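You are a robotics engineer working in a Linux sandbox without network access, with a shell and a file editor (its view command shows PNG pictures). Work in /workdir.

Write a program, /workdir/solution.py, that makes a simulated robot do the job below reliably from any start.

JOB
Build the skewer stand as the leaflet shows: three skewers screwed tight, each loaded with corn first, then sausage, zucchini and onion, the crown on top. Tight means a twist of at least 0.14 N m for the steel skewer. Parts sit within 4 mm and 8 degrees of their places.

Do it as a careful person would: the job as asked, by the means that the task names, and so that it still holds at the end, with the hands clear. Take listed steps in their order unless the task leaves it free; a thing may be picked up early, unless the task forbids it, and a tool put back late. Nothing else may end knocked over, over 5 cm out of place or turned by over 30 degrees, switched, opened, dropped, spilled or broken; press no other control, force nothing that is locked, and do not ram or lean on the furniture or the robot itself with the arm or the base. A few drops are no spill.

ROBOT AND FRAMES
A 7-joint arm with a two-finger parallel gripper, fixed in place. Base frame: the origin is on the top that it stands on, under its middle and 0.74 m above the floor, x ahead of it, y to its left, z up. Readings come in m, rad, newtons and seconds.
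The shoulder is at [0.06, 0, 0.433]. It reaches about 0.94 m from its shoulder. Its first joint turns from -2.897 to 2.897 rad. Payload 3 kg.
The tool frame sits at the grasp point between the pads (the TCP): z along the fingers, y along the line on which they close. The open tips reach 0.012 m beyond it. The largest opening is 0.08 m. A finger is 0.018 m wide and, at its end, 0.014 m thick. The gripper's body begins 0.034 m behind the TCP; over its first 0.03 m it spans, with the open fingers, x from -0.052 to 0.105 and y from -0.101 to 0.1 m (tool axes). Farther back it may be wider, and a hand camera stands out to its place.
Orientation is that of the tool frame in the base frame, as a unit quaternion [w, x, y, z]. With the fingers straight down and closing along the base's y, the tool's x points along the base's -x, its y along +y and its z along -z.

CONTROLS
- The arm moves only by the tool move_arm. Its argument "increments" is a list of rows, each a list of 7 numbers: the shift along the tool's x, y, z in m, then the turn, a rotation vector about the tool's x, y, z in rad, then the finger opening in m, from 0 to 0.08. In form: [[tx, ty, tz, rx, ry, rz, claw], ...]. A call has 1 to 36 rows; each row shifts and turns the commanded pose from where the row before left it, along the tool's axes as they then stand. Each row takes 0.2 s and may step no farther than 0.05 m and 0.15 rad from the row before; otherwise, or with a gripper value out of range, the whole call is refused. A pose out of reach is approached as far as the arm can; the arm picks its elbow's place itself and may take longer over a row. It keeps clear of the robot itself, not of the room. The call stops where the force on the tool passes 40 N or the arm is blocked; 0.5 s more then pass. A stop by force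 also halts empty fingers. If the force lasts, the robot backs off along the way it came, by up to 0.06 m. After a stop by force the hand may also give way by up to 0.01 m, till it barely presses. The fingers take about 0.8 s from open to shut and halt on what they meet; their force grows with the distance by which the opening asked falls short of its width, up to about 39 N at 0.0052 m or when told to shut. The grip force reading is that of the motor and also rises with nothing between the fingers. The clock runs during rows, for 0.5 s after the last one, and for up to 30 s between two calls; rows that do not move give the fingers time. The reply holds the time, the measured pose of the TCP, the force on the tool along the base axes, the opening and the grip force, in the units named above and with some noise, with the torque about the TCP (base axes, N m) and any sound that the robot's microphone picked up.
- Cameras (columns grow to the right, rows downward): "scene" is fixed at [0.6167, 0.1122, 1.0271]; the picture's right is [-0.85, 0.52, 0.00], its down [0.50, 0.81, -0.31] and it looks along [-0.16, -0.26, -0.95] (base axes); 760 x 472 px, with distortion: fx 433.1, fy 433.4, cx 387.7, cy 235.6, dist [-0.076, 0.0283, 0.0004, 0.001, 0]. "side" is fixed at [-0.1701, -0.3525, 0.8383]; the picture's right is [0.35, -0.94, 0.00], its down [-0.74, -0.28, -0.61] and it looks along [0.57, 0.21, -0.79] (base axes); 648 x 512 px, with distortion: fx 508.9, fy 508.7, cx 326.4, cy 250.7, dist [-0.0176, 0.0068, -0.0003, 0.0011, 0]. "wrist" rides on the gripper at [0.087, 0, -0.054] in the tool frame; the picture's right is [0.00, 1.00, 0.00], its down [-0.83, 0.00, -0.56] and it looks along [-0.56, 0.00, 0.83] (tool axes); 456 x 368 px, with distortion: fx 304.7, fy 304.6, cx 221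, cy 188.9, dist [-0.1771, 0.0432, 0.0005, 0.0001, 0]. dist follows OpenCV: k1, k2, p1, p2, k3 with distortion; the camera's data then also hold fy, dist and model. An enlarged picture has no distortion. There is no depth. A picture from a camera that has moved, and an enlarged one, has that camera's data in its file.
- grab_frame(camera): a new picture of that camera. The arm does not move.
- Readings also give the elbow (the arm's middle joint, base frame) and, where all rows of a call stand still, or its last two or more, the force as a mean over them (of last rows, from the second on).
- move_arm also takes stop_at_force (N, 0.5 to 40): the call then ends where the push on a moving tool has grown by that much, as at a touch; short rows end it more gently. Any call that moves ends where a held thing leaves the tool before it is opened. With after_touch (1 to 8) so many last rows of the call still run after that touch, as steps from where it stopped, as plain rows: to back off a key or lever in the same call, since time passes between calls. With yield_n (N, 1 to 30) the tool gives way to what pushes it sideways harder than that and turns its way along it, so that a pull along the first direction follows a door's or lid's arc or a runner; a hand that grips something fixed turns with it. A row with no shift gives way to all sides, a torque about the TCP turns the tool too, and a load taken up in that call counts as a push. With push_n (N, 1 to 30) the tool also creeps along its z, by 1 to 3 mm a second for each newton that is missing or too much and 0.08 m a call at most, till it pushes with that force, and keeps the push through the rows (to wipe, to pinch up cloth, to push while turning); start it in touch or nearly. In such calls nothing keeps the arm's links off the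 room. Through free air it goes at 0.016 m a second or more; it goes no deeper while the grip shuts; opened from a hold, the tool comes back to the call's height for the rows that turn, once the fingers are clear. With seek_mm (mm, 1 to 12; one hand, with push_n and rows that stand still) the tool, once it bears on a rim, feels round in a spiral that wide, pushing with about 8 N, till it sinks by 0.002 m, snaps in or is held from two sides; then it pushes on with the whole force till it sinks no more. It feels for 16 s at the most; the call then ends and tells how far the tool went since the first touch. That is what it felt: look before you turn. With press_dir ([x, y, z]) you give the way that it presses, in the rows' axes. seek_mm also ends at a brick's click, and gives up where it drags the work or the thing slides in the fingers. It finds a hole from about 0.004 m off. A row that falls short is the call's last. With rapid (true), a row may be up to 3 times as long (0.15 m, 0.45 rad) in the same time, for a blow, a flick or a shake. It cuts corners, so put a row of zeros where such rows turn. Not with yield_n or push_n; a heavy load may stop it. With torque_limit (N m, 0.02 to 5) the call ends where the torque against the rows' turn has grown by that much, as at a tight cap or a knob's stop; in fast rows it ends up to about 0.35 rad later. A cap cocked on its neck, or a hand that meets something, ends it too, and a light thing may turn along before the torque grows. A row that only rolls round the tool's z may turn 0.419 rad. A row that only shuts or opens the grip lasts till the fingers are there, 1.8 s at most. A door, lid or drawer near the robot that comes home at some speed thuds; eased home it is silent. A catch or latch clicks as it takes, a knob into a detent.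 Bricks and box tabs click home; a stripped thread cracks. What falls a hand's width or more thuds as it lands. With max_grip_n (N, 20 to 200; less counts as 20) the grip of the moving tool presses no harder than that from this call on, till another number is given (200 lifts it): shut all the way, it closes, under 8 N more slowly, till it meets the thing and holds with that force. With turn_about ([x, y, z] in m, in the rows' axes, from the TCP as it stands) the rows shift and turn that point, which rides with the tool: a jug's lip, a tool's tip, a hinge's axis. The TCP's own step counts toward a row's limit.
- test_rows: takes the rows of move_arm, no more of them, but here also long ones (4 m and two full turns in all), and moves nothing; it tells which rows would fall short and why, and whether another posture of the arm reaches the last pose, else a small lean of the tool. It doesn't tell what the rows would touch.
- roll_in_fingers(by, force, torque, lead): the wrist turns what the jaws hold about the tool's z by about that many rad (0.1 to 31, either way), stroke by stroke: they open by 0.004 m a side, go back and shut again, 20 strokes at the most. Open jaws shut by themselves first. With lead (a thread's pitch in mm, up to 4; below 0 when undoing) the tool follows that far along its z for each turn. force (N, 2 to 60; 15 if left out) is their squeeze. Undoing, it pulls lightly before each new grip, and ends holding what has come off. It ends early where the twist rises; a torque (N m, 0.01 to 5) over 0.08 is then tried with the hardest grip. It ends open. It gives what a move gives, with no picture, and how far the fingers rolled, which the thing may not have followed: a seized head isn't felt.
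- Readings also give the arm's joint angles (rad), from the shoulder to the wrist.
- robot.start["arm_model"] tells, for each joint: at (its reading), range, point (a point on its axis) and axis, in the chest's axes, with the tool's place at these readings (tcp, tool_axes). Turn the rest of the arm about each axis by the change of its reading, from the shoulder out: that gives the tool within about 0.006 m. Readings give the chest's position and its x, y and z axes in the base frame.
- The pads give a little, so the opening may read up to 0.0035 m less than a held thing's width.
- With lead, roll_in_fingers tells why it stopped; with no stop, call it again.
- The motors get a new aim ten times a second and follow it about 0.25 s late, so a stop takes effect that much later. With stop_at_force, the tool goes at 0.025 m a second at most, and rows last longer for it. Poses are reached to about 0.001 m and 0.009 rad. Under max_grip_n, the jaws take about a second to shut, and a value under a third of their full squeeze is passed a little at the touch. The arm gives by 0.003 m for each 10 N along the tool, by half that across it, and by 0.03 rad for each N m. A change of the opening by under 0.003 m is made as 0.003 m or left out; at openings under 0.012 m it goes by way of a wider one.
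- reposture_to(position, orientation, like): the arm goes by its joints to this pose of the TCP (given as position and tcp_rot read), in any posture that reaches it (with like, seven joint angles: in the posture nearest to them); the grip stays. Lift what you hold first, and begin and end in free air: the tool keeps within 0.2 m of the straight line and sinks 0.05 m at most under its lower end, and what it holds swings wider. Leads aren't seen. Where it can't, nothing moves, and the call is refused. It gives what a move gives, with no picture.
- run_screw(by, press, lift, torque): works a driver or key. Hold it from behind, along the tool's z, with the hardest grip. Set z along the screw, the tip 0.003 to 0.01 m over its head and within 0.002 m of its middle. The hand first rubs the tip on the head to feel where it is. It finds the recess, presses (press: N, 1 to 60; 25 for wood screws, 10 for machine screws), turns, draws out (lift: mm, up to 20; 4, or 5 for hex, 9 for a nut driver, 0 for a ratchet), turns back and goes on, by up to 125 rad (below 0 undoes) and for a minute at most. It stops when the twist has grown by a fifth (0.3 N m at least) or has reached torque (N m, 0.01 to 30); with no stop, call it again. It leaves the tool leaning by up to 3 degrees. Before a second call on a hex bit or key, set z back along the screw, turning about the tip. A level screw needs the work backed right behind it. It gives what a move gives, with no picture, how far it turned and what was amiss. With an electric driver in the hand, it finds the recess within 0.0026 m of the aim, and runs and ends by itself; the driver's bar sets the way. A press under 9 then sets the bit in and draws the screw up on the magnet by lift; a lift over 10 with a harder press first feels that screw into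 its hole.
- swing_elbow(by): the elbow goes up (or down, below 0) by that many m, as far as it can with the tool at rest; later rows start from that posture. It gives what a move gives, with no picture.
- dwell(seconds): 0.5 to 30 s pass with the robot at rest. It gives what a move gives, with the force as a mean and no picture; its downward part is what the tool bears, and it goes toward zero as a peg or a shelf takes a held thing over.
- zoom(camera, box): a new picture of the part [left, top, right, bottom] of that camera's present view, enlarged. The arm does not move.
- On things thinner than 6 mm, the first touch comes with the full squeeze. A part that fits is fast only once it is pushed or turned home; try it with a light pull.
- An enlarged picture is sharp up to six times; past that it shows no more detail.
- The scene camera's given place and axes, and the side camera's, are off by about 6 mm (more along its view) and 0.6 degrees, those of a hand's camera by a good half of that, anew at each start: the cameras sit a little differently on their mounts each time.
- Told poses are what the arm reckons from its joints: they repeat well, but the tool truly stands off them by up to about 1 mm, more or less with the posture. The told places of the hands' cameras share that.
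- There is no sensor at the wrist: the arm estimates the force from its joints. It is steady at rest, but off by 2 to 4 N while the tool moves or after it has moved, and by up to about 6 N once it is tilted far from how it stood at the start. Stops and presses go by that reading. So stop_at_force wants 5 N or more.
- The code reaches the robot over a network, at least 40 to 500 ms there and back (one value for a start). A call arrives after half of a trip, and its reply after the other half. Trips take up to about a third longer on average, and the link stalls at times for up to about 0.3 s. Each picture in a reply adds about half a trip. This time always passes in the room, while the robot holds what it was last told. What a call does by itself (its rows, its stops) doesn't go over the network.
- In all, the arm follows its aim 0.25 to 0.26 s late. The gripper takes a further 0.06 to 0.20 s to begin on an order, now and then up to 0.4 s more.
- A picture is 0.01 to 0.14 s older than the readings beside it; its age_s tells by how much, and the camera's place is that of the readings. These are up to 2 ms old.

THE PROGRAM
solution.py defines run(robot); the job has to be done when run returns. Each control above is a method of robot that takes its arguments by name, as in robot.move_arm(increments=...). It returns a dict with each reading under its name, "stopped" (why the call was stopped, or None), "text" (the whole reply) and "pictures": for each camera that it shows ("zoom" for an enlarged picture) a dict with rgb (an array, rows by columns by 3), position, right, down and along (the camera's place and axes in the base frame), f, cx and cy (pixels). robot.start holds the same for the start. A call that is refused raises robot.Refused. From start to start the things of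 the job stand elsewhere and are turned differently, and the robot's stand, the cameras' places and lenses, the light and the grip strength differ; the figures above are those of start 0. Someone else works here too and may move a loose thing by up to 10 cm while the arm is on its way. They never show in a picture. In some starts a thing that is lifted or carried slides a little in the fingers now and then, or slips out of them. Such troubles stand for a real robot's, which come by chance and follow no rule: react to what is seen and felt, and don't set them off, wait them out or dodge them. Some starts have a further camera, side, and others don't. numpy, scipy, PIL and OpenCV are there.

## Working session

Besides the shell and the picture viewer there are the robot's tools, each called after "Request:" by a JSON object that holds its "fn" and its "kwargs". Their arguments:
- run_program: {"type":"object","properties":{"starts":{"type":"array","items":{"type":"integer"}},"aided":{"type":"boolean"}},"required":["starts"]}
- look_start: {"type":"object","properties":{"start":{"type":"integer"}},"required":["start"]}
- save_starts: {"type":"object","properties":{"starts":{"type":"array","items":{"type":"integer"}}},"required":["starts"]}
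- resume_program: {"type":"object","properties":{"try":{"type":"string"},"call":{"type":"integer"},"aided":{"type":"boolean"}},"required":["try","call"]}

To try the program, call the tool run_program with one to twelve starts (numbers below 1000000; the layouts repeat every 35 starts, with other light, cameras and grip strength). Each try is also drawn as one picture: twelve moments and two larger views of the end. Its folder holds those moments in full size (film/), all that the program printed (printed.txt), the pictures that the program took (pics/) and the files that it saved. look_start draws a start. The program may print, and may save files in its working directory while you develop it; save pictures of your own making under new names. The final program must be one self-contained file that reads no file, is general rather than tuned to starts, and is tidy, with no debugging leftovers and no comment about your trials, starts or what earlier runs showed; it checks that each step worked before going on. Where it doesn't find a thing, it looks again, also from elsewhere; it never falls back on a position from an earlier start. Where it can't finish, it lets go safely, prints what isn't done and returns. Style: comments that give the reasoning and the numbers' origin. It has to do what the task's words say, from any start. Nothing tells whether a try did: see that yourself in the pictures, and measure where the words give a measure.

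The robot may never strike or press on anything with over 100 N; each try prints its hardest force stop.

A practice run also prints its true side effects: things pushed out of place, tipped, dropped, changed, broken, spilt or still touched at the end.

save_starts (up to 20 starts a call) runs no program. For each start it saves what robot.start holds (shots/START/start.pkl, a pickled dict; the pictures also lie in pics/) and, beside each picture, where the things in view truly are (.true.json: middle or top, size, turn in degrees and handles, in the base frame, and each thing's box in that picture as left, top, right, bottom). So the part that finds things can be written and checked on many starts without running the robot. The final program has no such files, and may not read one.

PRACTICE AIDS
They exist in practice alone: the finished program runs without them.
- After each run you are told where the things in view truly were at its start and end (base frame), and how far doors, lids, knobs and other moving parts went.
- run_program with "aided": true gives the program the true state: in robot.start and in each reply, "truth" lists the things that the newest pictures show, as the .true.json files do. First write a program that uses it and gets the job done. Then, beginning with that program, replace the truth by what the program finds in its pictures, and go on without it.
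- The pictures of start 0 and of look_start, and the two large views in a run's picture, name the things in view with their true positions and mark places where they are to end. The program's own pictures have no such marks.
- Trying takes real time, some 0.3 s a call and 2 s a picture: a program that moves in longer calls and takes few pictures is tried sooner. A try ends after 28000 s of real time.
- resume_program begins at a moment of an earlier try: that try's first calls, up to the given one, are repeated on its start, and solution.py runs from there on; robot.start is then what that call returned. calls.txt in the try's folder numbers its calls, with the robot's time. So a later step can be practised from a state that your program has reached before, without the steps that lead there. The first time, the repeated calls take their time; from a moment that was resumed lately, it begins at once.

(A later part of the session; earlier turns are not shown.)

```bash
cd /workdir; cat src/i_scout.py src/j_hand.py
```

```text
# ---------------------------------------------------------------------------- finding things


# How far the hand camera may sit from its told place, by the robot's description.
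SEAT_DOUBT = np.array([0.003, 0.003, 0.007, 0.006, 0.006, 0.006])


class Setback(Exception):
    """A step went wrong in a way that another try may mend."""


def top_of(kind):
    """Height of the face by which a part is known."""
    return FOODS[kind].height if kind in FOODS else {"skewer": FOOT_HEIGHT, "crown": KNOB_TOP}[kind]


class Scout:
    """Finds the room, the pan and the parts, and keeps track of them."""

    def __init__(self, robot):
        self.robot, self.arm, self.camera = robot, Arm(robot), Camera(robot.start)
        self.layout, self.held, self.surveyed = None, None, False
        self.way_out = []  # poses from the present work up to where the hand may travel

    def look(self):
        picture = self.robot.grab_frame(camera="wrist")["pictures"]["wrist"]
        return View(picture, self.camera, self.arm.reading["opening"])

    def move(self, poses, **options):
        if not self.arm.follow(list(poses), **options):
            if self.layout:
                self.layout.bumps.append(self.arm.tool)
            raise Setback(self.arm.reading["stopped"])

    def travel(self, goal):
        route = self.layout.route(self.arm.tool, goal, self.arm.reading["opening"], self.held)
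        if route.gap < LEAST:
            raise Setback("there is no clear way")
        self.move(route.path, rest=2)
        self.arm.lift_elbow()

    def withdraw(self):
        """Go up by the way that was planned, from its nearest pose on."""
        way, self.way_out = list(self.way_out), []
        if way:
            nearest = np.argmin([np.linalg.norm(tool[:3, 3] - self.arm.tool[:3, 3]) for tool in way])
            self.move(way[min(nearest + 1, len(way) - 1):])

    def unwind(self):
        """Turn a wound upper arm back, high up and with the hand empty.

        Where the robot finds no way to, it does farther out, where that arm stands upright.
        """
        angle, _, _, twist, _, _ = polar(self.arm.tool)
        for radius in (0.4, 0.53):
            goal = from_polar([angle, radius, 0.36, np.clip(twist, -0.5, 1.0), 0, 0])
            if self.arm.winding > 1.0 and self.layout.gaps(goal[None, None], 0.08)[0] > ENOUGH:
                self.travel(goal)
                with suppress(self.robot.Refused):
                    self.arm.swing_to(goal)

    def survey(self):
        """Look all round from high up, where nothing stands, then closer where needed."""
        self.camera = Camera(self.robot.start)
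        angle, _, _, twist, _, _ = polar(self.arm.tool)
        self.move(arc(self.arm.tool, from_polar([angle, 0.36, 0.42, twist, 0, 0])))
        views = []
        for angle in np.linspace(1, -1, 7) * np.copysign(TURN / 4, angle):
            self.arm.swing_to(hand_pose(SHOULDER * [1, 1, 0] + 0.35 * level(angle) + 0.48 * UP, 0, 0.33))
            views.append(self.look())
        self.camera.wood = wood_colour(views)
        self.layout = Layout(find_room(views))
        self.find_pan(views)
        around = self.circle_pan(HOVER)
        self.fit_pan(around, SEAT_DOUBT)
        views += around
        self.layout.room = find_room(views)
        for view in views:
            self.notice(view)
        self.search(NEEDED)
        self.fit_pan(around + self.circle_pan(0.1), SEAT_DOUBT)
        self.camera.doubt, self.surveyed = 0.002, True

    def places_to_search(self, first):
        """Each look covers about 0.4 by 0.5 m, so these overlap. A second round looks from elsewhere."""
        grid = place(self.layout.room.corner, list(product((0.15, 0.4, 0.65), (0.15, 0.45, 0.72), [0.0])))
        grid = grid[self.layout.room.distance(grid) > 0]
        return [*first, *sorted(grid, key=lambda point: apart(point, first[0] if first else self.layout.room.corner[:3, 3]))] * 2

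    def looks_round(self, first=()):
        eyes = []
        for point in self.places_to_search(first):
            tool = self.layout.vantage(point, eyes)
            if tool is not None and self.layout.route(self.arm.tool, tool, 0.08, self.held).gap > LEAST:
                self.travel(tool)
                view = self.look()
                eyes.append(view.eye)
                yield view

    def find_pan(self, views):
        room = self.layout.room
        for batch in chain([views], ([view] for view in self.looks_round())):
            found = [one for view in batch for one in spot(view, "pan", *view.footprint(), least=0.4)
                     if room.on_table(one.pose[:3, 3], 0.05) and room.in_line(view.eye, one.pose[:3, 3])]
            if found:
                self.layout.pan = max(found, key=lambda one: one.score).pose
                return
        raise Setback("the pan is nowhere to be seen")

    def circle_pan(self, height, count=4, hidden=True):
        """Views of the pan from up to four sides; the arm cannot hold the hand upright nearer than 0.33."""
        middle = self.layout.pan[:3, 3]
        middle = middle + max(0, 0.33 - apart(middle, SHOULDER)) * level(bearing(middle))
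        twists = sorted((-1.0, 0.3, 1.6, 2.9), key=lambda twist: abs(twist - polar(self.arm.tool)[3]))[:count]
        views = []
        for twist in sorted(twists, reverse=bool(polar(self.arm.tool)[3] > np.mean(twists))):
            top = max(height, HOVER)
            path = descents(hand_pose(middle + height * UP, twist)[None], top - height)
            if self.layout.gaps(path, 0.08, self.held)[0] > ENOUGH:
                self.travel(path[0, -1])
                self.way_out = path[0]
                self.move(path[0, :1], rest=2)
                views.append(self.hide_known(self.look()) if hidden else self.look())
                self.withdraw()
        return views

    def fit_pan(self, views, seat_doubt=np.zeros(6)):
        """Measure the pan in several views. The camera's true seat is the one with which they agree."""
        if not views:
            raise Setback("the hand cannot get over the pan")
        pan = self.layout.pan
        for doubt, reach, share in ((0.004, 0.015, 1), (0.0013, 0.003, 0.6)):
            pan, support, _ = fit(pan_shape, pan, views, (doubt, doubt, 0, 0, 0, 10 * doubt), reach, share * seat_doubt)
        if support < 0.65:
            raise Setback("the pan is not where it was")
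        self.layout.pan = pan

    def follow_pan(self, moved=False):
        """The pan is loose: measure it anew after work on it, and search for it if it has gone."""
        height = HOVER + (GRIPS[self.held.kind][0] if self.held else 0)
        if not moved:
            views = self.circle_pan(height, 2)
            with suppress(Setback):
                return self.fit_pan(views)
        self.find_pan([self.look()])
        return self.fit_pan(self.circle_pan(height))

    def watch_pan(self, view):
        """The hand must not go down beside a stand that someone has moved."""
        middle = self.layout.pan[:3, 3]
        if any(apart(one.pose[:3, 3], middle) > 0.015 for one in spot(view, "pan", middle, 0.22, least=0.5)[:1]):
            raise Setback("the pan is not where it was")

    def hide_known(self, view):
        """Leave what stands on the pan and what the hand holds out of a view."""
        for part in self.layout.built() + ([Part(self.held.kind, view.tool @ self.held.pose)] if self.held else []):
            hide_part(view, part.kind, part.pose)
        return view

    def plain_sight(self, view, part):
        """Whether a view must show a part, if that is where it is thought to be."""
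        top = place(part.pose, top_of(part.kind) * UP)
        return (view.tones(circle(0.028, 0, 12, top)).seen.all() and unit(view.eye - top) @ part.pose[:3, 2] > 0.75
                and self.layout.room.in_line(view.eye, top))

    def plausible(self, view, kind, top):
        """Whether a loose part can be where a view shows the like of its top."""
        room = self.layout.room
        if kind == "skewer":  # the crown's rings and the board's corners look like a foot
            if (any(apart(top, crown.spot) < STUD_CIRCLE + 0.008 for crown in self.sure_of("crown"))
                    or room.board.distance(top * [1, 1, 0]) < 0.005):
                return False
        return room.on_table(top, 0.01) and room.in_line(view.eye, top) and apart(top, self.layout.pan[:3, 3]) > PAN_RADIUS

    def notice(self, view):
        """Bring the list of loose parts up to date with a view; a near one counts more than a far one."""
        layout = self.layout
        self.hide_known(view)
        # The corn's pale core looks like a zucchini, so corn goes first where two kinds are seen in one place.
        found = sorted(((one.score + (kind == "corn"), kind, one) for kind in NEEDED
                        for one in spot(view, kind, *view.footprint())), key=lambda entry: -entry[0])
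        confirmed = []
        for _, kind, one in found:
            top = place(one.pose, top_of(kind) * UP)
            if not self.plausible(view, kind, top) or any(apart(top, other.spot) < 0.02 for other in confirmed):
                continue
            there = [old for old in layout.loose if apart(old.spot, top) < 0.02]
            if kind == "zucchini" and any(old.kind == "corn" for old in there):
                confirmed += [old for old in there if old.kind == "corn"]
                continue
            part = next((old for old in there if old.kind == kind), None)
            if part is None:
                part = Part(kind, one.pose, 0.0)
                layout.loose.append(part)
            distance = np.linalg.norm(view.eye - top)
            if distance < part.seen_from or (distance < 0.4 and apart(part.spot, top) > 0.008):
                part.pose, part.seen_from = layout.room.rests(kind, one.pose)[0], distance
            gain = 1.5 * (one.score - 0.3) * ramp(distance, 1.1, 0.4)
            for other in {part, *there}:
                other.belief = min(1.0, other.belief + (gain if other is part else -gain))
            confirmed.append(part)
        for part in layout.loose:
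            if part not in confirmed and self.plain_sight(view, part):
                part.belief -= 0.6 * ramp(np.linalg.norm(view.eye - part.spot), 0.7, 0.35)
        layout.loose = [part for part in layout.loose if part.belief > 0]

    def sure_of(self, kind):
        return [part for part in self.layout.loose if part.kind == kind and part.belief >= SURE and part.misses < 2]

    def search(self, wanted, first=()):
        """Look round till so many loose parts of each kind are known; returns whether they are."""
        def complete():
            return all(len(self.sure_of(kind)) >= count for kind, count in wanted.items())

        doubtful = [part.spot for part in self.layout.likely() if part.kind in wanted and part.belief < SURE]
        for view in [] if complete() else self.looks_round([*first, *doubtful]):
            self.notice(view)
            if complete():
                break
        return complete()

    def locate(self, part, views):
        """Measure a part's pose exactly; returns whether the last view bears it out."""
        lean, yaw = 0.08 * (part.kind in FOODS), 0.05 * (part.kind == "crown")
        rise = 0.002 * (part.kind in FOODS)
        top = pose(place(part.pose, top_of(part.kind) * UP), part.pose[:3, :3])
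        guesses = self.layout.room.rests(part.kind, top) + [part.pose]
        found = max((fit(SHAPES[part.kind], guess, views, (0.003, 0.003, rise, lean, lean, yaw), 0.01)
                     for guess in guesses), key=lambda one: one.support)
        if tilt(found.pose) < 0.07:
            flat = self.layout.room.flat(found.pose)
            found = fit(SHAPES[part.kind], flat, views, (0.0015, 0.0015, 0, 0, 0, yaw / 4), 0.003)
        last = fit(SHAPES[part.kind], found.pose, views[-1:], np.zeros(6), 0.0)
        if last.support < 0.33 or last.count < 24:
            return False
        part.pose, part.seen_from = found.pose, 0.0
        return True

    def in_place(self, part):
        """Whether a part on the stand is seen within 0.004 of its place, from here or from another side."""
        def seen(view):
            found = fit(SHAPES[part.kind], part.pose, [view], (0.0006, 0.0006, 0.004, 0.02, 0.02, 0), 0.004)
            return found.support > 0.6 and found.count >= 24 and abs(found.pose - part.pose)[2, 3] < 0.004
        return seen(self.look()) or any(map(seen, self.circle_pan(HOVER + 0.03, hidden=False)))

    def locate_pan(self, view):
        """Measure the pan anew in a view taken from where the hand is about to work."""
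        self.hide_known(view)
        found = likelier(*(fit(pan_shape, self.layout.pan, [view], (doubt, doubt, 0, 0, 0, turn), 3 * doubt)
                           for doubt, turn in ((0.001, 0.005), (0.003, 0.03))))
        if found.count >= 40 and found.support < 0.6:
            raise Setback("the pan is not where it was")
        if found.count >= 40:
            self.layout.pan = found.pose


# ---------------------------------------------------------------------------- handling parts

# Where a part catches on a rim, it is tried again this far aside (tool axes), on two rings
# round the aim. The camera is least sure along x, so that comes first.
PECKS = [np.zeros(3), *circle(0.0011, 0, 6)[[0, 3, 1, 4, 2, 5]], *circle(0.0022, 0, 10)[[0, 5, 1, 6, 9, 4, 2, 7, 8, 3]]]


def squared(frame, height):
    """A part's pose in tool axes once the flat pads have closed on it at this height."""
    axis = unit(frame[:3, 2] * [1, 0, 1])
    turn = pose(turn=np.cross(frame[:3, 2], axis)) @ frame
    return pose(place(frame, height * UP) * [1, 0, 1] - height * axis, turn[:3, :3])


class Handler(Scout):
    """Takes parts, watches them in the fingers, and lets them go."""

    def __init__(self, robot):
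        super().__init__(robot)
        self.in_sight = None  # the held part's pose as the camera measured it last

    def first_in_reach(self, plans, what):
        for plan in plans[:4]:
            route = self.layout.route(self.arm.tool, plan.path[-1], self.arm.reading["opening"], self.held)
            if route.gap > LEAST and self.arm.reaches(route.path + list(plan.path[::-1])):
                return plan
        raise Setback(f"there is no way to {what}")

    def in_vain(self, part, plan, why):
        """Note a failed try, so that the next goes for another part or comes from another side."""
        part.misses += 1
        self.layout.bumps.append(plan.path[0])
        return Setback(f"the {part.kind} {why}")

    def close_in(self, part, planner):
        """Bring the open fingers to just before a part, looking on the way. Returns the plan."""
        for _ in range(3):
            plan = self.first_in_reach(planner(), f"reach the {part.kind}")
            planned = part.pose
            self.arm.opening = 0.08
            self.travel(plan.path[-1])
            views = [self.look()]
            self.notice(views[0])
            self.watch_pan(views[0])
            if part not in self.layout.loose or part.belief < SURE:
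                raise self.in_vain(part, plan, "is not where it was")
            self.locate(part, views)
            plan = self.layout.adapted(plan, planned, part)
            if plan is None:
                continue
            planned, self.way_out, self.arm.opening = part.pose, plan.path, plan.opening
            self.move(plan.path[:1:-1], rest=2)
            views.append(self.look())
            if not self.locate(part, views):
                raise self.in_vain(part, plan, "does not look as it should")
            plan = self.layout.adapted(plan, planned, part)
            if plan is not None:
                self.way_out = plan.path
                return plan
            self.withdraw()
        raise Setback(f"the {part.kind} cannot be approached")

    def make_room(self, part):
        """Pull a slice to a better place, if it lies where the hand would hardly get round it."""
        if not part.misses and any(plan.gap > ENOUGH / 2 for plan in self.layout.plan_take(part, self.arm.tool)):
            return
        pull = self.layout.best_pull(part, self.arm.tool)
        if pull is None or not self.layout.plan_drag(part, pull, self.arm.tool):
            return
        plan = self.close_in(part, lambda: self.layout.plan_drag(part, pull, self.arm.tool))
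        self.move([shifted(plan.path[0], 0.005 * UP)])
        self.arm.sink(0.009, gently=0.009)
        self.move(self.arm.tool @ plan.work[1:], push_n=TOUCH)
        part.pose, part.seen_from = shifted(part.pose, pull), np.inf
        self.way_out = descents(self.arm.tool[None], 0.1)[0]
        self.withdraw()

    def take(self, part, puts=None):
        if part.kind in FOODS:
            self.make_room(part)
        plan = self.close_in(part, lambda: self.layout.plan_take(part, self.arm.tool, puts))
        height, width = GRIPS[part.kind]
        if not self.arm.follow(list(plan.path[1::-1]), stop_at_force=TOUCH):
            raise self.in_vain(part, plan, "lies where the hand meets something")
        self.arm.grip(0.0, max_grip_n=20 if part.kind in FOODS else 200)  # food gets the gentlest grip
        self.held = Part(part.kind, squared(inverse(self.arm.tool) @ part.pose, height))
        self.in_sight = self.measure_held(self.look(), self.held.pose, 0.002).pose
        if not self.gripping():
            self.let_go()
            raise self.in_vain(part, plan, "is not between the fingers")
        self.layout.loose.remove(part)
        self.withdraw()

    def gripping(self):
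        """Whether the opening fits the held part; the pads give by up to 0.0035."""
        return -0.004 < self.arm.reading["opening"] - GRIPS[self.held.kind][1] < 0.003

    def measure_held(self, view, guess, reach):
        doubt = np.array([0.5, 0.5, 0.5, 12, 12, 12 * (self.held.kind == "crown")]) * reach
        if self.held.kind == "skewer":
            doubt[2:5] = 0
        found = fit(SHAPES[self.held.kind], view.tool @ guess, [view], doubt, reach)
        return found._replace(pose=inverse(view.tool) @ found.pose)

    def check_grip(self, view):
        """Compare the held part with how it looked when it was gripped, and follow it if it has slid."""
        if not self.gripping():
            raise Setback(f"the {self.held.kind} has slipped")
        now = likelier(*(self.measure_held(view, self.in_sight, reach) for reach in (0.002, 0.008)))
        outline = circle(0.015, top_of(self.held.kind), 8)
        before, after = (view.pixels(place(view.tool @ frame, outline)) for frame in (self.in_sight, now.pose))
        slide = np.linalg.norm(after - before, axis=1).mean() * np.linalg.norm(place(view.tool, now.pose[:3, 3]) - view.eye) / view.focal[0]
        if now.support < 0.3 or slide > 0.002:
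            raise Setback(f"the {self.held.kind} has slid in the fingers")
        if slide > 0.0007:
            self.held.pose = squared(now.pose @ inverse(self.in_sight) @ self.held.pose, GRIPS[self.held.kind][0])
            self.in_sight = now.pose

    def let_go(self):
        self.arm.grip(min(GRIPS[self.held.kind][1] + RELEASE, 0.08))
        self.held = None

    def set_down(self):
        """Stand the held part on a free, level place, to take it anew."""
        held = self.held
        for spot_ in self.layout.free_places(held.kind, self.arm.tool[:3, 3])[:12]:
            yaws = YAWS[:16:4] if held.kind == "crown" else YAWS[:1]
            plans = [plan for yaw in yaws for plan in self.layout.plan_put(held, pose(spot_) @ yaw, HOVER - GRIPS[held.kind][0], self.arm.tool)]
            plans = [plan for plan in plans if plan.gap > ENOUGH]
            if plans:
                break
        plan = self.first_in_reach(plans, f"set the {held.kind} down")
        self.travel(plan.path[-1])
        self.way_out = plan.path
        self.move([shifted(plan.path[0], 0.02 * UP)])
        self.arm.sink(0.028, gently=0.028)
        part = Part(held.kind, self.layout.room.flat(self.arm.tool @ held.pose))
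        self.let_go()
        self.layout.loose.append(part)
        self.withdraw()

    def lower_onto(self, plan, deep_enough):
        """Line the held part up by eye and lower it along a plan, till its underside is deep enough."""
        on_pan = inverse(self.layout.pan) @ plan.path[0] @ self.held.pose
        drop = plan.path[-1, 2, 3] - plan.path[0, 2, 3]
        self.travel(plan.path[-1])
        self.way_out = descents(plan.path[:1], max(drop, HOVER - plan.path[0, 2, 3]))[0]
        for aside in PECKS:
            view = self.look()
            self.check_grip(view)
            self.locate_pan(view)
            goal = self.layout.pan @ on_pan @ inverse(self.held.pose)
            goal = shifted(goal, goal[:3, :3] @ aside * [1, 1, 0])
            self.arm.steer(self.held.pose[:3, 3], place(goal, self.held.pose[:3, 3]), 4)
            self.arm.sink(self.arm.tool[2, 3] - goal[2, 3], gently=2.5 * ABOVE)
            if self.gripping() and (self.arm.tool @ self.held.pose)[2, 3] < deep_enough:
                return
            self.move([shifted(goal, (drop + 0.003) * UP), shifted(goal, drop * UP)], rest=1)
        raise Setback(f"the {self.held.kind} does not go on")

    def get_free(self):
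        """Open the fingers unless they hold a loose part, and get the hand up."""
        if self.held and not self.gripping():
            self.let_go()
        elif not self.held and self.arm.reading["grip_force"] > 5:
            self.arm.grip(min(self.arm.reading["opening"] + RELEASE, 0.08))
        self.withdraw()

    def recover(self):
        """After a setback: get the hand up and empty, and find out where things are now."""
        held, below = self.held, self.arm.tool[:3, 3] * [1, 1, 0]
        self.get_free()
        if held and not self.held:
            self.arm.opening = 0.08
            self.search({held.kind: len(self.sure_of(held.kind)) + 1}, [below])
        if self.surveyed:
            self.follow_pan()
        if self.held:
            self.set_down()
```

```bash
cd /workdir; cat src/h_plan.py
```

```text
# ---------------------------------------------------------------------------- planning

SEATED, THREAD_START = 0.014, 0.017  # underside of a skewer that is screwed home, or only set on
TIPS = SEATED + SKEWER_LENGTH
NEEDED = {"skewer": 3, **{kind: 3 for kind in FOODS}, "crown": 1}
LEVELS = dict(zip(NEEDED, np.cumsum([SEATED, FOOT_HEIGHT, *(food.height for food in FOODS.values())])))
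HOVER = 0.21  # with the TCP this high, the fingers pass 0.028 over the tips
NEAR = 0.045  # the last look is taken this far before a grip
ABOVE = 0.008  # a held part is lined up this far over what it goes on
RELEASE = 0.012  # the fingers open this much wider than a part to let it go
ENOUGH, LEAST = 0.012, 0.002  # a gap that covers all errors of the plan, and the least that is tried
REGRIP = 0.008  # what it costs, weighed as lost gap, to set a part down and take it anew
# Height of the TCP over a part's underside, and the width held there. The fingertips stay
# 0.004 over the table; a skewer's tip stays 0.015 short of the hand's body.
GRIPS = {"skewer": (0.136, 2 * ROD_RADIUS), "crown": (0.025, 2 * KNOB_RADIUS),
         **{kind: (0.016, 2 * food.radius) for kind, food in FOODS.items()}}
YAWS = np.array([pose(turn=angle * UP) for angle in np.radians(np.arange(0, 360, 7.5))])
SURE = 0.6  # belief in a part: one close look at a real one gives about this, a false one far less
# A plan's path runs from its goal back up; its work is the turn or the pull that is made there.
Plan = namedtuple("Plan", "merit gap path opening work", defaults=[None])
Route = namedtuple("Route", "gap path")


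class Part:
    """A part and its pose: in the base frame, or in tool axes while it is held."""

    def __init__(self, kind, frame, belief=1.0):
        self.kind, self.pose, self.belief = kind, frame, belief
        self.seen_from = np.inf  # the distance of the look that gave the pose
        self.misses = 0  # how often the hand has come for it in vain

    @property
    def spot(self):
        return self.pose[:3, 3]


def backed(tools, directions, distance):
    result = np.array(tools)
    result[..., :3, 3] += directions * distance
    return result


def ways_out(tools, aside=None):
    """Paths from these poses up to HOVER: along the fingers, straight up, outward, or aside."""
    along, up = -tools[:, :3, 2], np.broadcast_to(UP, (len(tools), 3))
    outward = unit(UP + unit((tools[:, :3, 3] - SHOULDER) * [1, 1, 0]))
    ways = [(along, along), (along, up), (up, up), (along, outward)]
    if aside is not None:
        ways.append((unit(aside + 0.5 * up), unit(aside + 3 * up)))
    paths = []
    for first, then in ways:
        near = backed(tools, first, NEAR)
        top = backed(near, then, (HOVER - near[:, 2, 3:]).clip(0) / then[:, 2:])
        stops = [tools + (near - tools) * share for share in (0, 0.5, 1)]
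        paths.append(np.stack(stops + [near + (top - near) * share for share in (0.25, 0.5, 0.75, 1)], 1))
    return np.concatenate(paths)


def descents(tools, drop):
    """Upright paths of this length that end in these poses."""
    return np.stack([backed(tools, UP, rise) for rise in np.linspace(0, drop, 2 + int(drop / 0.03))], 1)


def turn_between(tools, other):
    return Rotation.from_matrix(tools[:, :3, :3] @ other[:3, :3].T).magnitude()


def best_first(plans):
    return sorted((plan for plan in plans if plan.gap > LEAST), key=lambda plan: -plan.merit)


class Layout:
    """What is known to be where, and the ways for the hand between it."""

    def __init__(self, room, pan=None, loose=()):
        self.room, self.pan, self.loose = room, pan, list(loose)
        self.order = (0, 1, 2)  # the studs in the order of work, in thirds of a turn from the handle's opposite
        self.stacks = [[], [], []]  # the kinds on each stud, from the bottom up; the crown counts to the last
        self.bumps = []  # tool poses at which the arm met something that no plan foresaw

    def stud(self, index, height=0.0):
        return self.pan @ pose(STUD_CIRCLE * level(np.pi + self.order[index] * TURN / 3) + height * UP)

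    def home(self, kind, index):
        """Where a part belongs on the stand."""
        return self.pan @ pose(LEVELS[kind] * UP, np.pi * UP) if kind == "crown" else self.stud(index, LEVELS[kind])

    def built(self, without=None):
        """The parts on the stand, but for those on the stud of that number."""
        return [Part(kind, self.home(kind, index))
                for index, stack in enumerate(self.stacks) if index != without for kind in stack]

    def missing(self, kind):
        return NEEDED[kind] - sum(stack.count(kind) for stack in self.stacks)

    def likely(self):
        """The loose parts that are sure, and as many doubtful ones as are still missing."""
        parts = []
        for kind in NEEDED:
            missing = self.missing(kind)
            known = sorted((part for part in self.loose if part.kind == kind), key=lambda part: -part.belief)
            parts += [part for rank, part in enumerate(known) if rank < missing or missing and part.belief >= SURE]
        return parts

    def points(self, without=None):
        """Points on everything but one loose part, or but what is on the stud of that number."""
        parts = self.likely()
        if isinstance(without, Part):  # whatever else is thought to be in its very place is a mistake
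            parts = [part for part in parts if apart(part.spot, without.spot) > 0.02]
        parts += [] if self.pan is None else [Part("pan", self.pan), *self.built(without)]
        return np.vstack([np.zeros((0, 3))] + [place(part.pose, part_points(part.kind)) for part in parts])

    def gaps(self, paths, opening, held=None, without=None, joints=True):
        """The least gap along each path; -1 where the table or, if asked, the joints forbid it."""
        hand, count = hand_boxes(opening), paths.shape[1]
        free = self.room.above_table(paths[:, 0], hand)
        if joints:
            free &= Posture(paths.reshape(-1, 4, 4)).possible().reshape(-1, count).all(1)
        gaps, points = np.where(free, AMPLE, -1.0), self.points(without)
        boxes = hand + (part_boxes(held.kind, held.pose) if held else [])
        for tools in (paths[:, :1], paths[:, 1:]):  # most paths fail at their goal already
            live = gaps > 0
            if tools[live].size:
                least = self.room.clearance(tools[live].reshape(-1, 4, 4), boxes, points).reshape(live.sum(), -1).min(1)
                gaps[live] = np.minimum(gaps[live], least)
        return gaps

    def merits(self, paths, gaps):
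        """How good paths are. A gap counts in full up to ENOUGH; all else is weighed as lost gap."""
        arm, ends = Posture(paths[:, 0]), paths[:, 0]
        merit = np.minimum(gaps, ENOUGH) + 0.1 * gaps
        merit -= 0.003 * ramp(abs(wrap(arm.twist - TWIST_MIDDLE)), TWIST_PLAY - 0.5, TWIST_PLAY)
        merit -= 0.006 * (ramp(arm.span, 0.69, arm.STRETCHED) + ramp(arm.span, 0.26, 0.22))
        # A folded arm, or a wrist that is nearly straight, makes the elbow swing far aside.
        merit -= 0.003 * ramp(arm.span, 0.34, 0.22) + 0.003 * ramp(arm.wrist_bend, 0.6, 0.0)
        for bump in self.bumps:
            merit -= 0.01 * ramp(apart(ends[:, :3, 3], bump[:3, 3]), 0.1, 0.05) * ramp(turn_between(ends, bump), 0.8, 0)
        return merit

    def ranked(self, paths, opening, cost, like, **options):
        """The best plans for these paths. Between equals, little turning from like wins."""
        gaps = self.gaps(paths, opening, **options)
        merit = self.merits(paths, gaps) - cost - 0.0003 * turn_between(paths[:, 0], like)
        return [Plan(merit[k], gaps[k], paths[k], opening) for k in np.argsort(-merit)[:6]]

    def plan_take(self, part, like, puts=None):
        """Ways to grip a part, best first; puts gives the ways to put on a part that is held so.

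        The hand leans only as far as it must: for reach, or to clear a wall or the robot.
        A slice at the very end of the reach is taken a little high and short of its middle.
        """
        height, width = GRIPS[part.kind]
        opening, found = min(width + 0.018, 0.08), []
        # On the skewers the fingers must stand between the crown's arms: the camera is over one, or opposite.
        turns, yaws = (YAWS[:9:8], THIRDS) if part.kind == "crown" else (YAWS[:1], YAWS)
        for lean in (0, 0.15, 0.3, 0.45, 0.6, 0.75):
            if any(plan.merit > ENOUGH + 0.001 - 0.008 * lean for plan in found):
                break
            spots = [(0, 0)] + ([(0, 0.004), (0.004, 0.004)] if part.kind in FOODS else [])
            for turn, pitch, (short, high) in product(turns, {lean, -min(lean, 0.45)}, spots):
                rise = 0 if part.kind == "skewer" else max(high, 0.006 * np.sin(lean))
                grip = turn @ pose((short, 0, height + rise)) @ FINGERS_DOWN @ pose(turn=(0, pitch, 0))
                cost = 0.008 * lean + 0.5 * (short + high)
                if puts:
                    later = [plan.merit for plan in puts(Part(part.kind, inverse(grip)))]
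                    cost += np.clip(ENOUGH - max(later, default=-1), 0, REGRIP)
                found += self.ranked(ways_out(part.pose @ yaws @ grip), opening, cost, like, without=part)
        return best_first(found)

    def best_pull(self, part, like):
        """The shift along the table that makes a slice easiest to grip; None if none makes it easier."""
        def ease(shift):
            moved, trial = Part(part.kind, shifted(part.pose, shift)), copy(self)
            trial.loose = [moved if other is part else other for other in self.loose]
            plans = trial.plan_take(moved, like)
            return max([plan.merit for plan in plans], default=-1) - 0.03 * np.linalg.norm(shift)

        others, pulls = cKDTree(self.points(part)), []
        for length, angle in product((0.03, 0.06, 0.09), bearing(part.spot) + np.radians(np.arange(90, 271, 22.5))):
            rims = np.vstack([circle(FOODS[part.kind].radius, 0.005, 16, part.spot + share * length * level(angle))
                              for share in (0.4, 0.7, 1)])
            level_way = np.ptp(self.room.headroom(rims)) < 0.001
            if level_way and min(others.query(rims)[0].min(), self.room.distance(rims).min()) > 0.008:
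                pulls.append(length * level(angle))
        eases = [ease(pull) for pull in pulls]
        return pulls[np.argmax(eases)] if max(eases, default=-1) > ease(np.zeros(3)) + 0.003 else None

    def plan_drag(self, part, pull, like):
        """Ways to pull a slice out of a nook with the corner of one fingertip in its hole, best first.

        The other finger leads, so the hand's wide body stays 0.04 farther out than for a grip.
        Rolled by 0.1 the corner dips by over 0.001, and the leading finger clears the board.
        """
        found, yaws = [], np.concatenate([YAWS @ pose(turn=k * TURN / len(YAWS) / 3 * UP) for k in range(3)])
        for side, roll, pitch in product((-1, 1), (0.1, 0.2), (-0.3, -0.2, -0.14, 0.14, 0.2, 0.3)):
            hand = pose(turn=(0, pitch, 0)) @ pose((-np.copysign(0.009, pitch), side * 0.04, 0.012)) @ FINGERS_DOWN
            strokes = np.stack([
                shifted(part.pose, share * pull) @ yaws
                @ pose((top_of(part.kind) - 0.001) * UP, (-side * np.interp(share, (0, 1 / 3), (roll, 0.1)), 0, 0)) @ hand
                for share in np.linspace(0, 1, 7)], 1)
            strokes = strokes[side * strokes[:, -1, :3, 1] @ unit(pull) > 0.5]
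            after = np.concatenate([strokes, descents(strokes[:, -1], 0.1)], 1)
            gaps = self.gaps(after.reshape(-1, 1, 4, 4), 0.08, without=part).reshape(len(after), -1).min(1)
            for k in [k for k in np.argsort(-gaps)[:12] if gaps[k] > LEAST]:
                cost = 0.008 * (roll + abs(abs(pitch) - 0.2)) + max(ENOUGH - gaps[k], 0)
                found += [plan._replace(work=inverse(strokes[k, 0]) @ strokes[k]) for plan in self.ranked(
                    ways_out(strokes[k, :1], unit(pull)), 0.08, cost, like, without=part)]
        return best_first(found)

    def adapted(self, plan, planned, part):
        """A plan to take a part, moved to the part's newest pose; None if it is no longer good there."""
        middle = GRIPS[part.kind][0] * UP
        turn = rotation_vector(part.pose @ inverse(planned))
        if part.kind != "crown":
            turn = np.cross(planned[:3, 2], part.pose[:3, 2])
        change = pose(place(part.pose, middle), turn) @ pose(-place(planned, middle))
        path = change @ plan.path
        gap = self.gaps(path[None], plan.opening, without=part)[0]
        good = gap > max(LEAST, min(plan.gap, ENOUGH) - 0.004) and np.linalg.norm(turn) < 0.1
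        return plan._replace(gap=gap, path=path) if good and apart(part.spot, planned[:3, 3]) < 0.02 else None

    def plan_put(self, held, goal, entry, like, **options):
        """Ways to lower a held part straight down to a goal, from just over the height entry."""
        tools = goal @ (THIRDS if held.kind == "crown" else YAWS) @ inverse(held.pose)
        paths = descents(tools, entry + ABOVE - goal[2, 3])
        # With the camera over the stand, the stacks would hide the pan's outline.
        inward = unit((self.pan - goal)[:3, 3] * [1, 1, 0]) * (held.kind != "crown")
        cost = 0.002 * (tools[:, :3, 0] @ inward).clip(0)
        return best_first(self.ranked(paths, GRIPS[held.kind][1] + RELEASE, cost, like, **options))

    def plan_load(self, held, index, like):
        """Ways to thread a slice on a skewer, till the tip is 0.01 short of the hand's body.

        The crown is brought right down, unless the hand has to lean too far for that.
        """
        if held.kind == "crown":
            home = self.home("crown", index)
            return self.plan_put(held, home, TIPS, like) or self.plan_put(held, shifted(home, 0.015 * UP), TIPS, like)
        depth = 0.024 + inverse(held.pose)[2, 3]
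        return self.plan_put(held, self.stud(index, TIPS - depth), TIPS, like, without=index)

    def plan_turn(self, index, grip, drop, opening, sweeps):
        """Ways to come down by drop to a grip (in a stud's axes) and turn clockwise about the stud.

        Of the sweeps given (as steps of YAWS), a longer one wins if there is room for it.
        """
        paths = descents(self.stud(index) @ YAWS[::-1] @ grip, drop)
        gaps = self.gaps(paths, opening, without=index)
        ease = self.merits(paths, gaps)
        found = []
        for sweep in sweeps:
            least_gap, least_ease = (np.min([np.roll(values, -k) for k in range(sweep + 1)], 0)
                                     for values in (gaps, ease))
            first, angle = least_ease.argmax(), sweep * TURN / len(YAWS)
            found.append(Plan(least_ease[first] + 0.003 * np.log(angle), least_gap[first], paths[first], opening, angle))
        return found

    def plan_strokes(self, index, held=None):
        """Ways to spin a skewer down by its rod, best first: one that is held, or that is on its stud."""
        if held and tilt(held.pose) < np.pi - 0.65:
            return []  # the fingers would hide its foot from the camera
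        height = GRIPS["skewer"][0]
        grips = [inverse(held.pose)] if held else [
            pose(height * UP) @ FINGERS_DOWN @ pose(turn=(0, pitch, 0)) for pitch in (0, 0.3, 0.45, 0.6)]
        drop = STUD_TOP + ABOVE - THREAD_START if held else HOVER - height - THREAD_START
        return best_first([one for grip in grips for one in self.plan_turn(
            index, pose(THREAD_START * UP) @ grip, drop, 0.02, range(8, 37, 4))])

    def plan_tighten(self, index):
        """Ways to grip a skewer's foot with the fingertips and turn it by 45 degrees, best first.

        The hand leans by 37 degrees, so that the rod passes 0.007 in front of its body, and
        rolls by 7 degrees, so that it passes 0.003 beside the camera's stalk. The deeper the
        pads reach down the foot, the better they hold; the tips stay 0.004 over the pan's floor.
        Rolled to the first side they hold a little better, and half the sweep is a last resort.
        """
        found = []
        for (side, side_cost), (sweep, sweep_cost) in product(((1, 0), (-1, 0.003)), ((6, 0), (3, ENOUGH))):
            rod = unit(np.array([0.75, 0.15 * side, -1]))
            turn = Rotation.align_vectors([UP, (1, 0, 0)], [rod, (1, 0, 0)], weights=[np.inf, 1])[0].as_matrix()
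            plan, = self.plan_turn(index, pose((-0.004, 0, 0.031), turn), HOVER - 0.025, 0.04, [sweep])
            found.append(plan._replace(merit=plan.merit - side_cost - sweep_cost))
        return best_first(found)

    def best_order(self, pan):
        """The merit of the hardest foot to tighten, and the order of the bare studs that makes it best.

        The skewers before stand in the way, and so may the loose ones; those nearest go on first.
        """
        done, parts = NEEDED["skewer"] - self.missing("skewer"), self.likely()
        skewers = sorted((part for part in parts if part.kind == "skewer"),
                         key=lambda part: apart(part.spot, pan[:3, 3]))

        def merit(order, index):
            trial = Layout(self.room, pan, [part for part in parts if part not in skewers[:index + 1 - done]])
            trial.order, trial.stacks = order, [["skewer"]] * index
            return max((plan.merit for plan in trial.plan_tighten(index)), default=-1)

        return max(((min(merit(order, index) for index in range(done, 3)), order)
                    for order in permutations(range(3)) if order[:done] == self.order[:done]),
                   key=lambda entry: entry[0])

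    def plan_draw(self, like):
        """Ways to draw the pan 0.03 away from the leaflet by a bare stud; none unless that helps with the feet."""
        now, others = self.best_order(self.pan)[0], Layout(self.room, None, self.loose)
        grips = np.concatenate([self.stud(index, STUD_TOP) @ YAWS @ FINGERS_DOWN for index in range(3)])
        paths = descents(grips, HOVER - STUD_TOP)
        for pull in 0.03 * level(heading(self.room.corner[:3, 0]) + np.radians([0, 45, -45])):
            if now > ENOUGH - 0.004:
                break
            outline = place(shifted(self.pan, pull), part_points("pan"))
            room = min(cKDTree(others.points()).query(outline)[0].min(), self.room.past_board(outline).min())
            if room > 0.005 and self.best_order(shifted(self.pan, pull))[0] > now + 0.003:
                free = others.gaps(backed(paths, pull, 1), 0.02) > ENOUGH
                plans = others.ranked(paths[free], 0.02, 0, like) if free.any() else []
                return best_first([plan._replace(work=pull) for plan in plans])
        return []

    def route(self, start, goal, opening, held=None):
        """Poses from one place over the table to another: the lowest arc with room to spare."""
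        hang = max(0.012, GRIPS[held.kind][0]) if held else 0.012
        ends = self.gaps(np.array([[start], [goal]]), opening, held, joints=False)
        best_gap, best = -np.inf, None
        for height, (inner, outer), (most_twist, most_lean) in product(
                (TIPS + hang + 0.025, 0.29, 0.35, 0.43), ((0, 1), (0.36, 0.6), (0.38, 0.42)),
                ((np.pi, np.pi), (TWIST_PLAY - 0.2, 0))):
            low = (-np.pi, inner, height, TWIST_MIDDLE - most_twist, -most_lean, -most_lean)
            high = (np.pi, outer, 1, TWIST_MIDDLE + most_twist, most_lean, most_lean)
            vias = [from_polar(polar(end).clip(low, high)) for end in (start, goal)]
            legs = arc(start, vias[0]), arc(*vias) + arc(vias[1], goal)
            # Wherever the hand is, it must get away: the first leg need only get no nearer to anything.
            first, rest = (self.gaps(np.array(leg)[:, None], opening, held, joints=leg is legs[1]).min() for leg in legs)
            gap, path = min(rest, first + max(0, 2 * LEAST - ends[0])), legs[0] + legs[1]
            if gap > best_gap + 0.001:
                best_gap, best = gap, path
            if gap >= max(min(0.025, *(ends - 0.001)), 2 * LEAST):
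                break
        return Route(best_gap, best)

    def vantage(self, point, used):
        """A pose from which the camera sees a place well, away from the eyes used before."""
        tools = np.array([
            hand_pose(SHOULDER * [1, 1, 0] + radius * level(bearing(point) + aside) + height * UP, twist, pitch)
            for aside, radius, height, twist, pitch in product(
                (-0.3, 0, 0.3), (0.33, 0.42, 0.51, 0.6), (0.24, 0.31), TURN / 4 * np.arange(-1, 3), (0, 0.3, 0.55))])
        # The camera's place and axis in the tool frame, from the robot's description.
        eyes, axes = tools[:, :3] @ (0.087, 0, -0.054, 1), tools[:, :3, :3] @ (-0.56, 0, 0.83)
        sight = unit(point - eyes)
        cost = np.linalg.norm(point - eyes, axis=1) + 0.8 * (1 - dot(sight, axes)[:, 0]) + 0.6 * (1 + sight[:, 2])
        cost += sum(0.2 * ramp(np.linalg.norm(eyes - eye, axis=1), 0.15, 0.0) for eye in used)
        gaps = self.gaps(tools[:, None], 0.08)
        return next((tools[k] for k in np.argsort(cost) if gaps[k] > 0.025 and self.room.in_line(eyes[k], point)), None)

    def free_places(self, kind, near):
        """Level places with room for a part and the fingers, nearest first. Steel shows only on wood."""
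        places = plan_grid(SHOULDER, 0.6, 0.03, 0.0).reshape(-1, 3)
        places = places[ramp(apart(places, SHOULDER), 0.36, 0.56) % 1 > 0]
        places = places[[self.room.on_table(one, 0.1) for one in places]]
        beyond = self.room.past_board(places)
        places[beyond < 0, 2] = BOARD_HEIGHT
        room = np.minimum(cKDTree(self.points()[:, :2]).query(places[:, :2])[0], self.room.distance(places) - 0.06)
        room = np.minimum(room, (abs(beyond) if kind in FOODS else beyond) + 0.01)
        room = np.minimum(room, apart(places, self.pan[:3, 3]) - 2 * PAN_RADIUS)  # the hand's room for the feet
        return places[np.argsort(0.05 * apart(places, near) - np.minimum(room, 0.08))]
```

```bash
cd /workdir; cat src/k_job.py src/g_arm.py
```

```text
# ---------------------------------------------------------------------------- the job

TRIES = 8  # for each part
LEAD = 0.001  # the thread's pitch
# A skewer is seated after three turns, and it follows the fingers to within 4 %. Much more
# would do harm: a seated rod rolls between the pads and drags the pan along.
SPIN = 3.18 * TURN
TIGHT = 0.14  # N m, as the job asks
WRENCH_GRIP = 30  # N; on a foot that gives about 0.3 N m, and more would twist the pan round
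STROKES = (1, 1, 1, 5 / 6, 4 / 6, 3 / 6)  # on a foot, as shares of the longest


class Builder(Handler):
    """The leaflet's steps. Each can be begun again after a setback."""

    def __init__(self, robot):
        super().__init__(robot)
        self.to_spin = 0.0  # how far the newest skewer has yet to be turned by its rod

    def steps(self):
        steps = {"find the parts": self.survey, "make room round the pan": self.draw_pan}
        for index in range(3):
            steps[f"screw on skewer {index + 1}"] = partial(self.screw_on, index)
            steps[f"tighten skewer {index + 1}"] = partial(self.tighten, index)
        for kind, index in product(FOODS, range(3)):
            steps[f"put {kind} on skewer {index + 1}"] = partial(self.load, kind, index)
        return {**steps, "put the crown on": partial(self.load, "crown", 2)}

    def persist(self, name, step, recover):
        """Do a step, recovering and trying again after each setback; returns whether it is done."""
        for attempt in range(TRIES):
            try:
                if attempt:
                    recover()
                step()
                return True
            except (Setback, self.robot.Refused) as why:
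                print(f"Try {attempt + 1} to {name} failed: {why}")
        return False

    def fetch(self, kind, puts):
        """Take the part of this kind that is surest and, of equals, most in the way: nearest to the pan."""
        self.unwind()
        self.search({kind: 1})
        parts = [part for part in self.layout.loose if part.kind == kind]
        if not parts:
            raise Setback(f"no {kind} is to be seen")
        middle = self.layout.pan[:3, 3]
        self.take(min(parts, key=lambda part: apart(part.spot, middle) - 2 * part.belief + 0.3 * part.misses), puts)

    def draw_pan(self):
        """Draw the pan forward a little if it stands so near the leaflet that a foot could not be turned."""
        plans = self.layout.plan_draw(self.arm.tool)
        if plans:
            plan = self.reach_down(plans, "a stud")
            self.arm.grip(0.0)
            self.layout.pan, self.way_out = shifted(self.layout.pan, plan.work), backed(plan.path, plan.work, 1)
            self.move(self.way_out[:1], stop_at_force=3 * TOUCH)
            self.arm.grip(plan.opening)
            self.withdraw()
            self.follow_pan(moved=True)

    def turning(self, index, start, angle, step=0.13, lead=0.0):
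        """Poses that turn the hand clockwise about a stud, sinking by lead for each turn."""
        stud = self.layout.stud(index)
        return [stud @ pose(-lead * part / TURN * UP, -part * UP) @ inverse(stud) @ start
                for part in np.linspace(0, angle, 2 + int(abs(angle) / step))[1:]]

    def set_on(self, index):
        """Set a skewer on its stud. Returns the plan for turning it, with the fingers still on its rod."""
        _, self.layout.order = self.layout.best_order(self.layout.pan)
        self.fetch("skewer", lambda held: self.layout.plan_strokes(index, held))
        plan = self.first_in_reach(self.layout.plan_strokes(index, self.held), "screw the skewer on")
        down = plan._replace(path=np.array([shifted(plan.path[0], -0.004 * UP), plan.path[-1]]))
        self.lower_onto(down, (THREAD_START + STUD_TOP) / 2)
        self.held, self.to_spin = None, SPIN
        self.layout.stacks[index].append("skewer")
        return plan

    def reach_down(self, plans, what):
        """Put the open fingers round something on the pan, by the best of these plans. Returns that one."""
        plan = self.first_in_reach(plans, f"grip {what}")
        self.arm.opening = plan.opening
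        self.travel(plan.path[-1])
        self.way_out = plan.path
        self.move(plan.path[::-1], stop_at_force=TOUCH + 2)
        return plan

    def screw_on(self, index):
        """Spin a skewer down by its rod, stroke by stroke."""
        plan = self.reach_down(self.layout.plan_strokes(index), "the rod") if self.layout.stacks[index] else self.set_on(index)
        start = self.arm.tool
        self.way_out = descents(start[None], HOVER - start[2, 3])[0]
        strokes = max(1, int(np.ceil(self.to_spin / plan.work)))
        angle = self.to_spin / strokes
        # Each stroke returns the way it went, so the fingers find the rod where they left
        # it. Only an upright hand turns quickly without straying.
        step = 0.3 if tilt(start) > np.pi - 0.05 else 0.14
        there = [start, *self.turning(index, start, angle, step, LEAD)]
        there, back = there + there[-1:] * 2, there[::-1] + there[:1] * 2
        rows = self.arm.rows(there + back, start, [0.0] * len(there) + [plan.opening] * len(back))
        self.arm.opening = plan.opening
        for _ in range(strokes):
            if not self.arm.send(rows, rapid=True):
                raise Setback(self.arm.reading["stopped"])
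            self.to_spin -= angle
        self.withdraw()

    def wrench(self, index, start, angle, opening):
        """Grip a skewer's foot, turn it, let go and turn back. Returns the twist at the stroke's end.

        The torque reading wanders by 0.1 N m with every move, but by only half that as the
        fingers open, so the twist is taken to be what drops then.
        """
        self.arm.grip(0.0, max_grip_n=WRENCH_GRIP)
        if abs(self.arm.reading["opening"] - 2 * FOOT_RADIUS) > 0.004:
            raise Setback("the skewer's foot is not between the fingers")
        there = self.turning(index, start, angle, 0.14)
        self.move(there)
        loaded = self.arm.reading["wrist_torque"][2]
        self.arm.grip(opening)
        twist = loaded - self.arm.reading["wrist_torque"][2]
        self.move(there[-2::-1] + [start])
        return twist

    def tighten(self, index):
        """The thin rod slips before it is tight, so the last 25 degrees are turned by the foot.

        The pads bite on it only once in 30 degrees, and best in a brisk stroke. So three
        strokes sweep more than that; the others end earlier, to feel the twist in a bite.
        A low reading is a reason to tighten again, but not to leave the stand unfinished.
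        """
        twist = TIGHT
        for _ in range(3):
            if twist < TIGHT / 2:  # it hardly resists, so it may not be down yet
                self.to_spin = SPIN / 2
                self.screw_on(index)
            self.unwind()
            self.follow_pan()
            if not self.layout.plan_tighten(index):
                self.take(min(self.layout.likely(), key=lambda part: apart(part.spot, self.layout.pan[:3, 3])))
                self.set_down()
            plan = self.reach_down(self.layout.plan_tighten(index), "the foot")
            start = self.arm.tool
            twists = [self.wrench(index, start, share * plan.work, plan.opening) for share in STROKES]
            twist = np.mean(sorted(twists)[-2:])
            self.withdraw()
            self.follow_pan()
            if twist >= TIGHT + 0.03:  # the two highest of some noisy readings overstate it by so much
                return
        print(f"Skewer {index + 1} was turned till the pads slipped; the twist felt like {twist:.2f} N m.")

    def load(self, kind, index):
        layout, stack = self.layout, self.layout.stacks[index]
        if kind not in stack:
            self.fetch(kind, lambda held: layout.plan_load(held, index, self.arm.tool))
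            plan = self.first_in_reach(layout.plan_load(self.held, index, self.arm.tool), f"put the {kind} on")
            self.lower_onto(plan, TIPS - 0.008)
            self.let_go()
            stack.append(kind)
            self.withdraw()
        self.arm.grip(0.08)
        if not self.in_place(Part(kind, layout.home(kind, index))):
            # It may only be hidden. It has gone astray if there is a loose one too many.
            if self.search({kind: layout.missing(kind) + 1}):
                stack.remove(kind)
                raise Setback(f"the {kind} is not on the stand")
            print(f"The {kind} went on, but could not be seen in its place.")

    def stand_clear(self):
        """Leave the hand empty and high over the table."""
        self.get_free()
        if self.held:
            self.set_down()
        if self.layout:
            angle, _, _, twist, _, _ = polar(self.arm.tool)
            self.travel(from_polar([angle, 0.4, 0.4, twist, 0, 0]))


def run(robot):
    builder = Builder(robot)
    left = builder.steps()
    for name, step in list(left.items()):
        if not builder.persist(name, step, builder.recover):
            break
        del left[name]
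    builder.persist("take the hand away", builder.stand_clear, builder.get_free)
    print(f"Not done: {', '.join(left)}." if left else "The stand is built.")


# ---------------------------------------------------------------------------- the arm

FINGERS_DOWN = pose(turn=np.diag([-1.0, 1.0, -1.0]))
TOUCH = 6.0  # N; the force reading wanders by up to 4 N in motion


def bearing(point):
    return heading(point - SHOULDER)


def hand_pose(position, twist, pitch=0.0):
    """Fingers down; with a pitch above 0 the hand leans away from its camera."""
    position = np.asarray(position, float)
    return pose(position, (bearing(position) + twist) * UP) @ FINGERS_DOWN @ pose(turn=(0, pitch, 0))


def polar(tool):
    """A tool pose as bearing, radius, height, twist and lean (two numbers)."""
    position, turn = tool[:3, 3], (tool @ FINGERS_DOWN)[:3, :3]
    _, _, z, w = Rotation.from_matrix(turn).as_quat()
    yaw = 2 * np.arctan2(z, w)
    lean = rotation_vector(pose(turn=-yaw * UP)[:3, :3] @ turn)
    twist = wrap(yaw - bearing(position) - TWIST_MIDDLE) + TWIST_MIDDLE
    return np.array([bearing(position), apart(position, SHOULDER), position[2], twist, *lean[:2]])


def from_polar(numbers):
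    angle, radius, height, twist, *lean = numbers
    position = SHOULDER * [1, 1, 0] + radius * level(angle) + height * UP
    return pose(position, (angle + twist) * UP) @ pose(turn=(*lean, 0)) @ FINGERS_DOWN


def arc(start, end):
    """Poses from one to another, round the shoulder and within the last joint's range."""
    a, b = polar(start), polar(end)
    change = b - a
    length = np.linalg.norm([change[0] * max(a[1], b[1]), change[1], change[2]])
    angle = abs(change[0] + change[3]) + np.linalg.norm(change[4:])
    count = int(np.ceil(max(length / 0.045, angle / 0.135, 1e-9)))
    return [from_polar(a + change * k / count) for k in range(1, count + 1)]


def straight(start, end):
    shift, turn = end[:3, 3] - start[:3, 3], rotation_vector(end @ inverse(start))
    count = int(np.ceil(max(np.linalg.norm(shift) / 0.049, np.linalg.norm(turn) / 0.148, 1e-9)))
    return [pose(start[:3, 3] + shift * k / count, pose(turn=turn * k / count)[:3, :3] @ start[:3, :3])
            for k in range(1, count + 1)]


class Arm:
    """Moves are worked out from the measured pose, so that errors do not add up."""

    def __init__(self, robot):
        self.robot, self.reading = robot, robot.start
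        self.opening = min(robot.start["opening"], 0.08)

    @property
    def tool(self):
        w, x, y, z = self.reading["tcp_rot"]
        return pose(self.reading["position"], Rotation.from_quat([x, y, z, w]).as_matrix())

    def rows(self, poses, start=None, openings=None):
        """The robot rounds each row to four decimals, so each row makes up for those before it."""
        reached, rows = self.tool if start is None else start, []
        for goal, opening in zip(poses, openings or repeat(self.opening)):
            step = inverse(reached) @ goal
            row = np.r_[step[:3, 3], rotation_vector(step), opening].round(4)
            reached = reached @ pose(row[:3], row[3:6])
            rows.append(row.tolist())
        return rows

    def send(self, rows, **options):
        """Run rows; returns whether they ran to their end."""
        for first in range(0, len(rows), 36):
            self.reading = self.robot.move_arm(increments=rows[first:first + 36], **options)
            if self.reading["stopped"]:
                return False
        return True

    def still(self, count):
        return [[0.0] * 6 + [float(self.opening)]] * count

    def follow(self, poses, rest=0, **options):
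        """Go through these poses in steps that a row allows, then stand for some rows."""
        steps = [step for a, b in zip([self.tool, *poses], poses) for step in straight(a, b)]
        return self.send(self.rows(steps) + self.still(rest), **options)

    def steer(self, point, target, steps):
        """Sink by 0.001 at a time, bringing a point of the tool over a target.

        The joints stick and slip by about 0.001 of the tool's way, so corrections at rest
        only hunt to and fro. In steady small steps the arm follows to 0.0002.
        """
        for count in range(steps):
            off = (target - place(self.tool, point)) * [1, 1, 0]
            if count and np.linalg.norm(off) < 0.0003:
                break
            self.follow([shifted(self.tool, (0.7 if count else 1) * off - 0.001 * UP)])

    def sink(self, depth, gently=0.0):
        """Go straight down till something is touched; over the first part in steps of 0.001."""
        stops = [*np.arange(0.001, min(gently, depth), 0.001), depth]
        return self.follow([shifted(self.tool, -stop * UP) for stop in stops], stop_at_force=TOUCH)

    def grip(self, opening, **options):
        self.opening = opening
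        self.send(self.still(1), **options)

    def reaches(self, poses):
        """Ask the robot whether it can follow these poses."""
        picks = np.unique(np.linspace(0, len(poses) - 1, 36).astype(int))
        reply = self.robot.test_rows(increments=self.rows([poses[k] for k in picks]))
        return "every row is in reach" in reply["text"]

    @property
    def winding(self):
        """How far the upper arm's two turning joints have run against each other."""
        return abs(self.reading["joint angles"][2])

    def lift_elbow(self):
        """The arm picks its elbow's place itself, but the plans reckon with an elbow that is up.

        Once the upper arm is wound by nearly a quarter turn, lifting would wind it further.
        """
        out = unit(Posture(self.tool[None]).wrist[0] - SHOULDER)
        left, elbow = unit(np.cross(UP, out)), self.reading["elbow"] - SHOULDER
        if abs(np.arctan2(elbow @ left, elbow @ np.cross(out, left))) > 0.2 and self.winding < 1.4:
            self.reading = self.robot.swing_elbow(by=0.1)

    def swing_to(self, goal):
        """Go by the joints into the posture with the elbow straight above the forearm.

        On long sweeps by rows the elbow drifts aside, towards the post of the robot's stand.
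        """
        x, y, z, w = map(float, Rotation.from_matrix(goal[:3, :3]).as_quat())
        angle, radius, _, twist, _, _ = map(float, polar(goal))
        lean = 3 * (radius - 0.52)  # the upper arm's, by the arm's model
        self.reading = self.robot.reposture_to(
            position=[float(value) for value in goal[:3, 3]], orientation=[w, x, y, z],
            like=[angle, lean, 0.0, 2.3, 0.0, 1.2, -twist])
        self.send(self.still(1))
```

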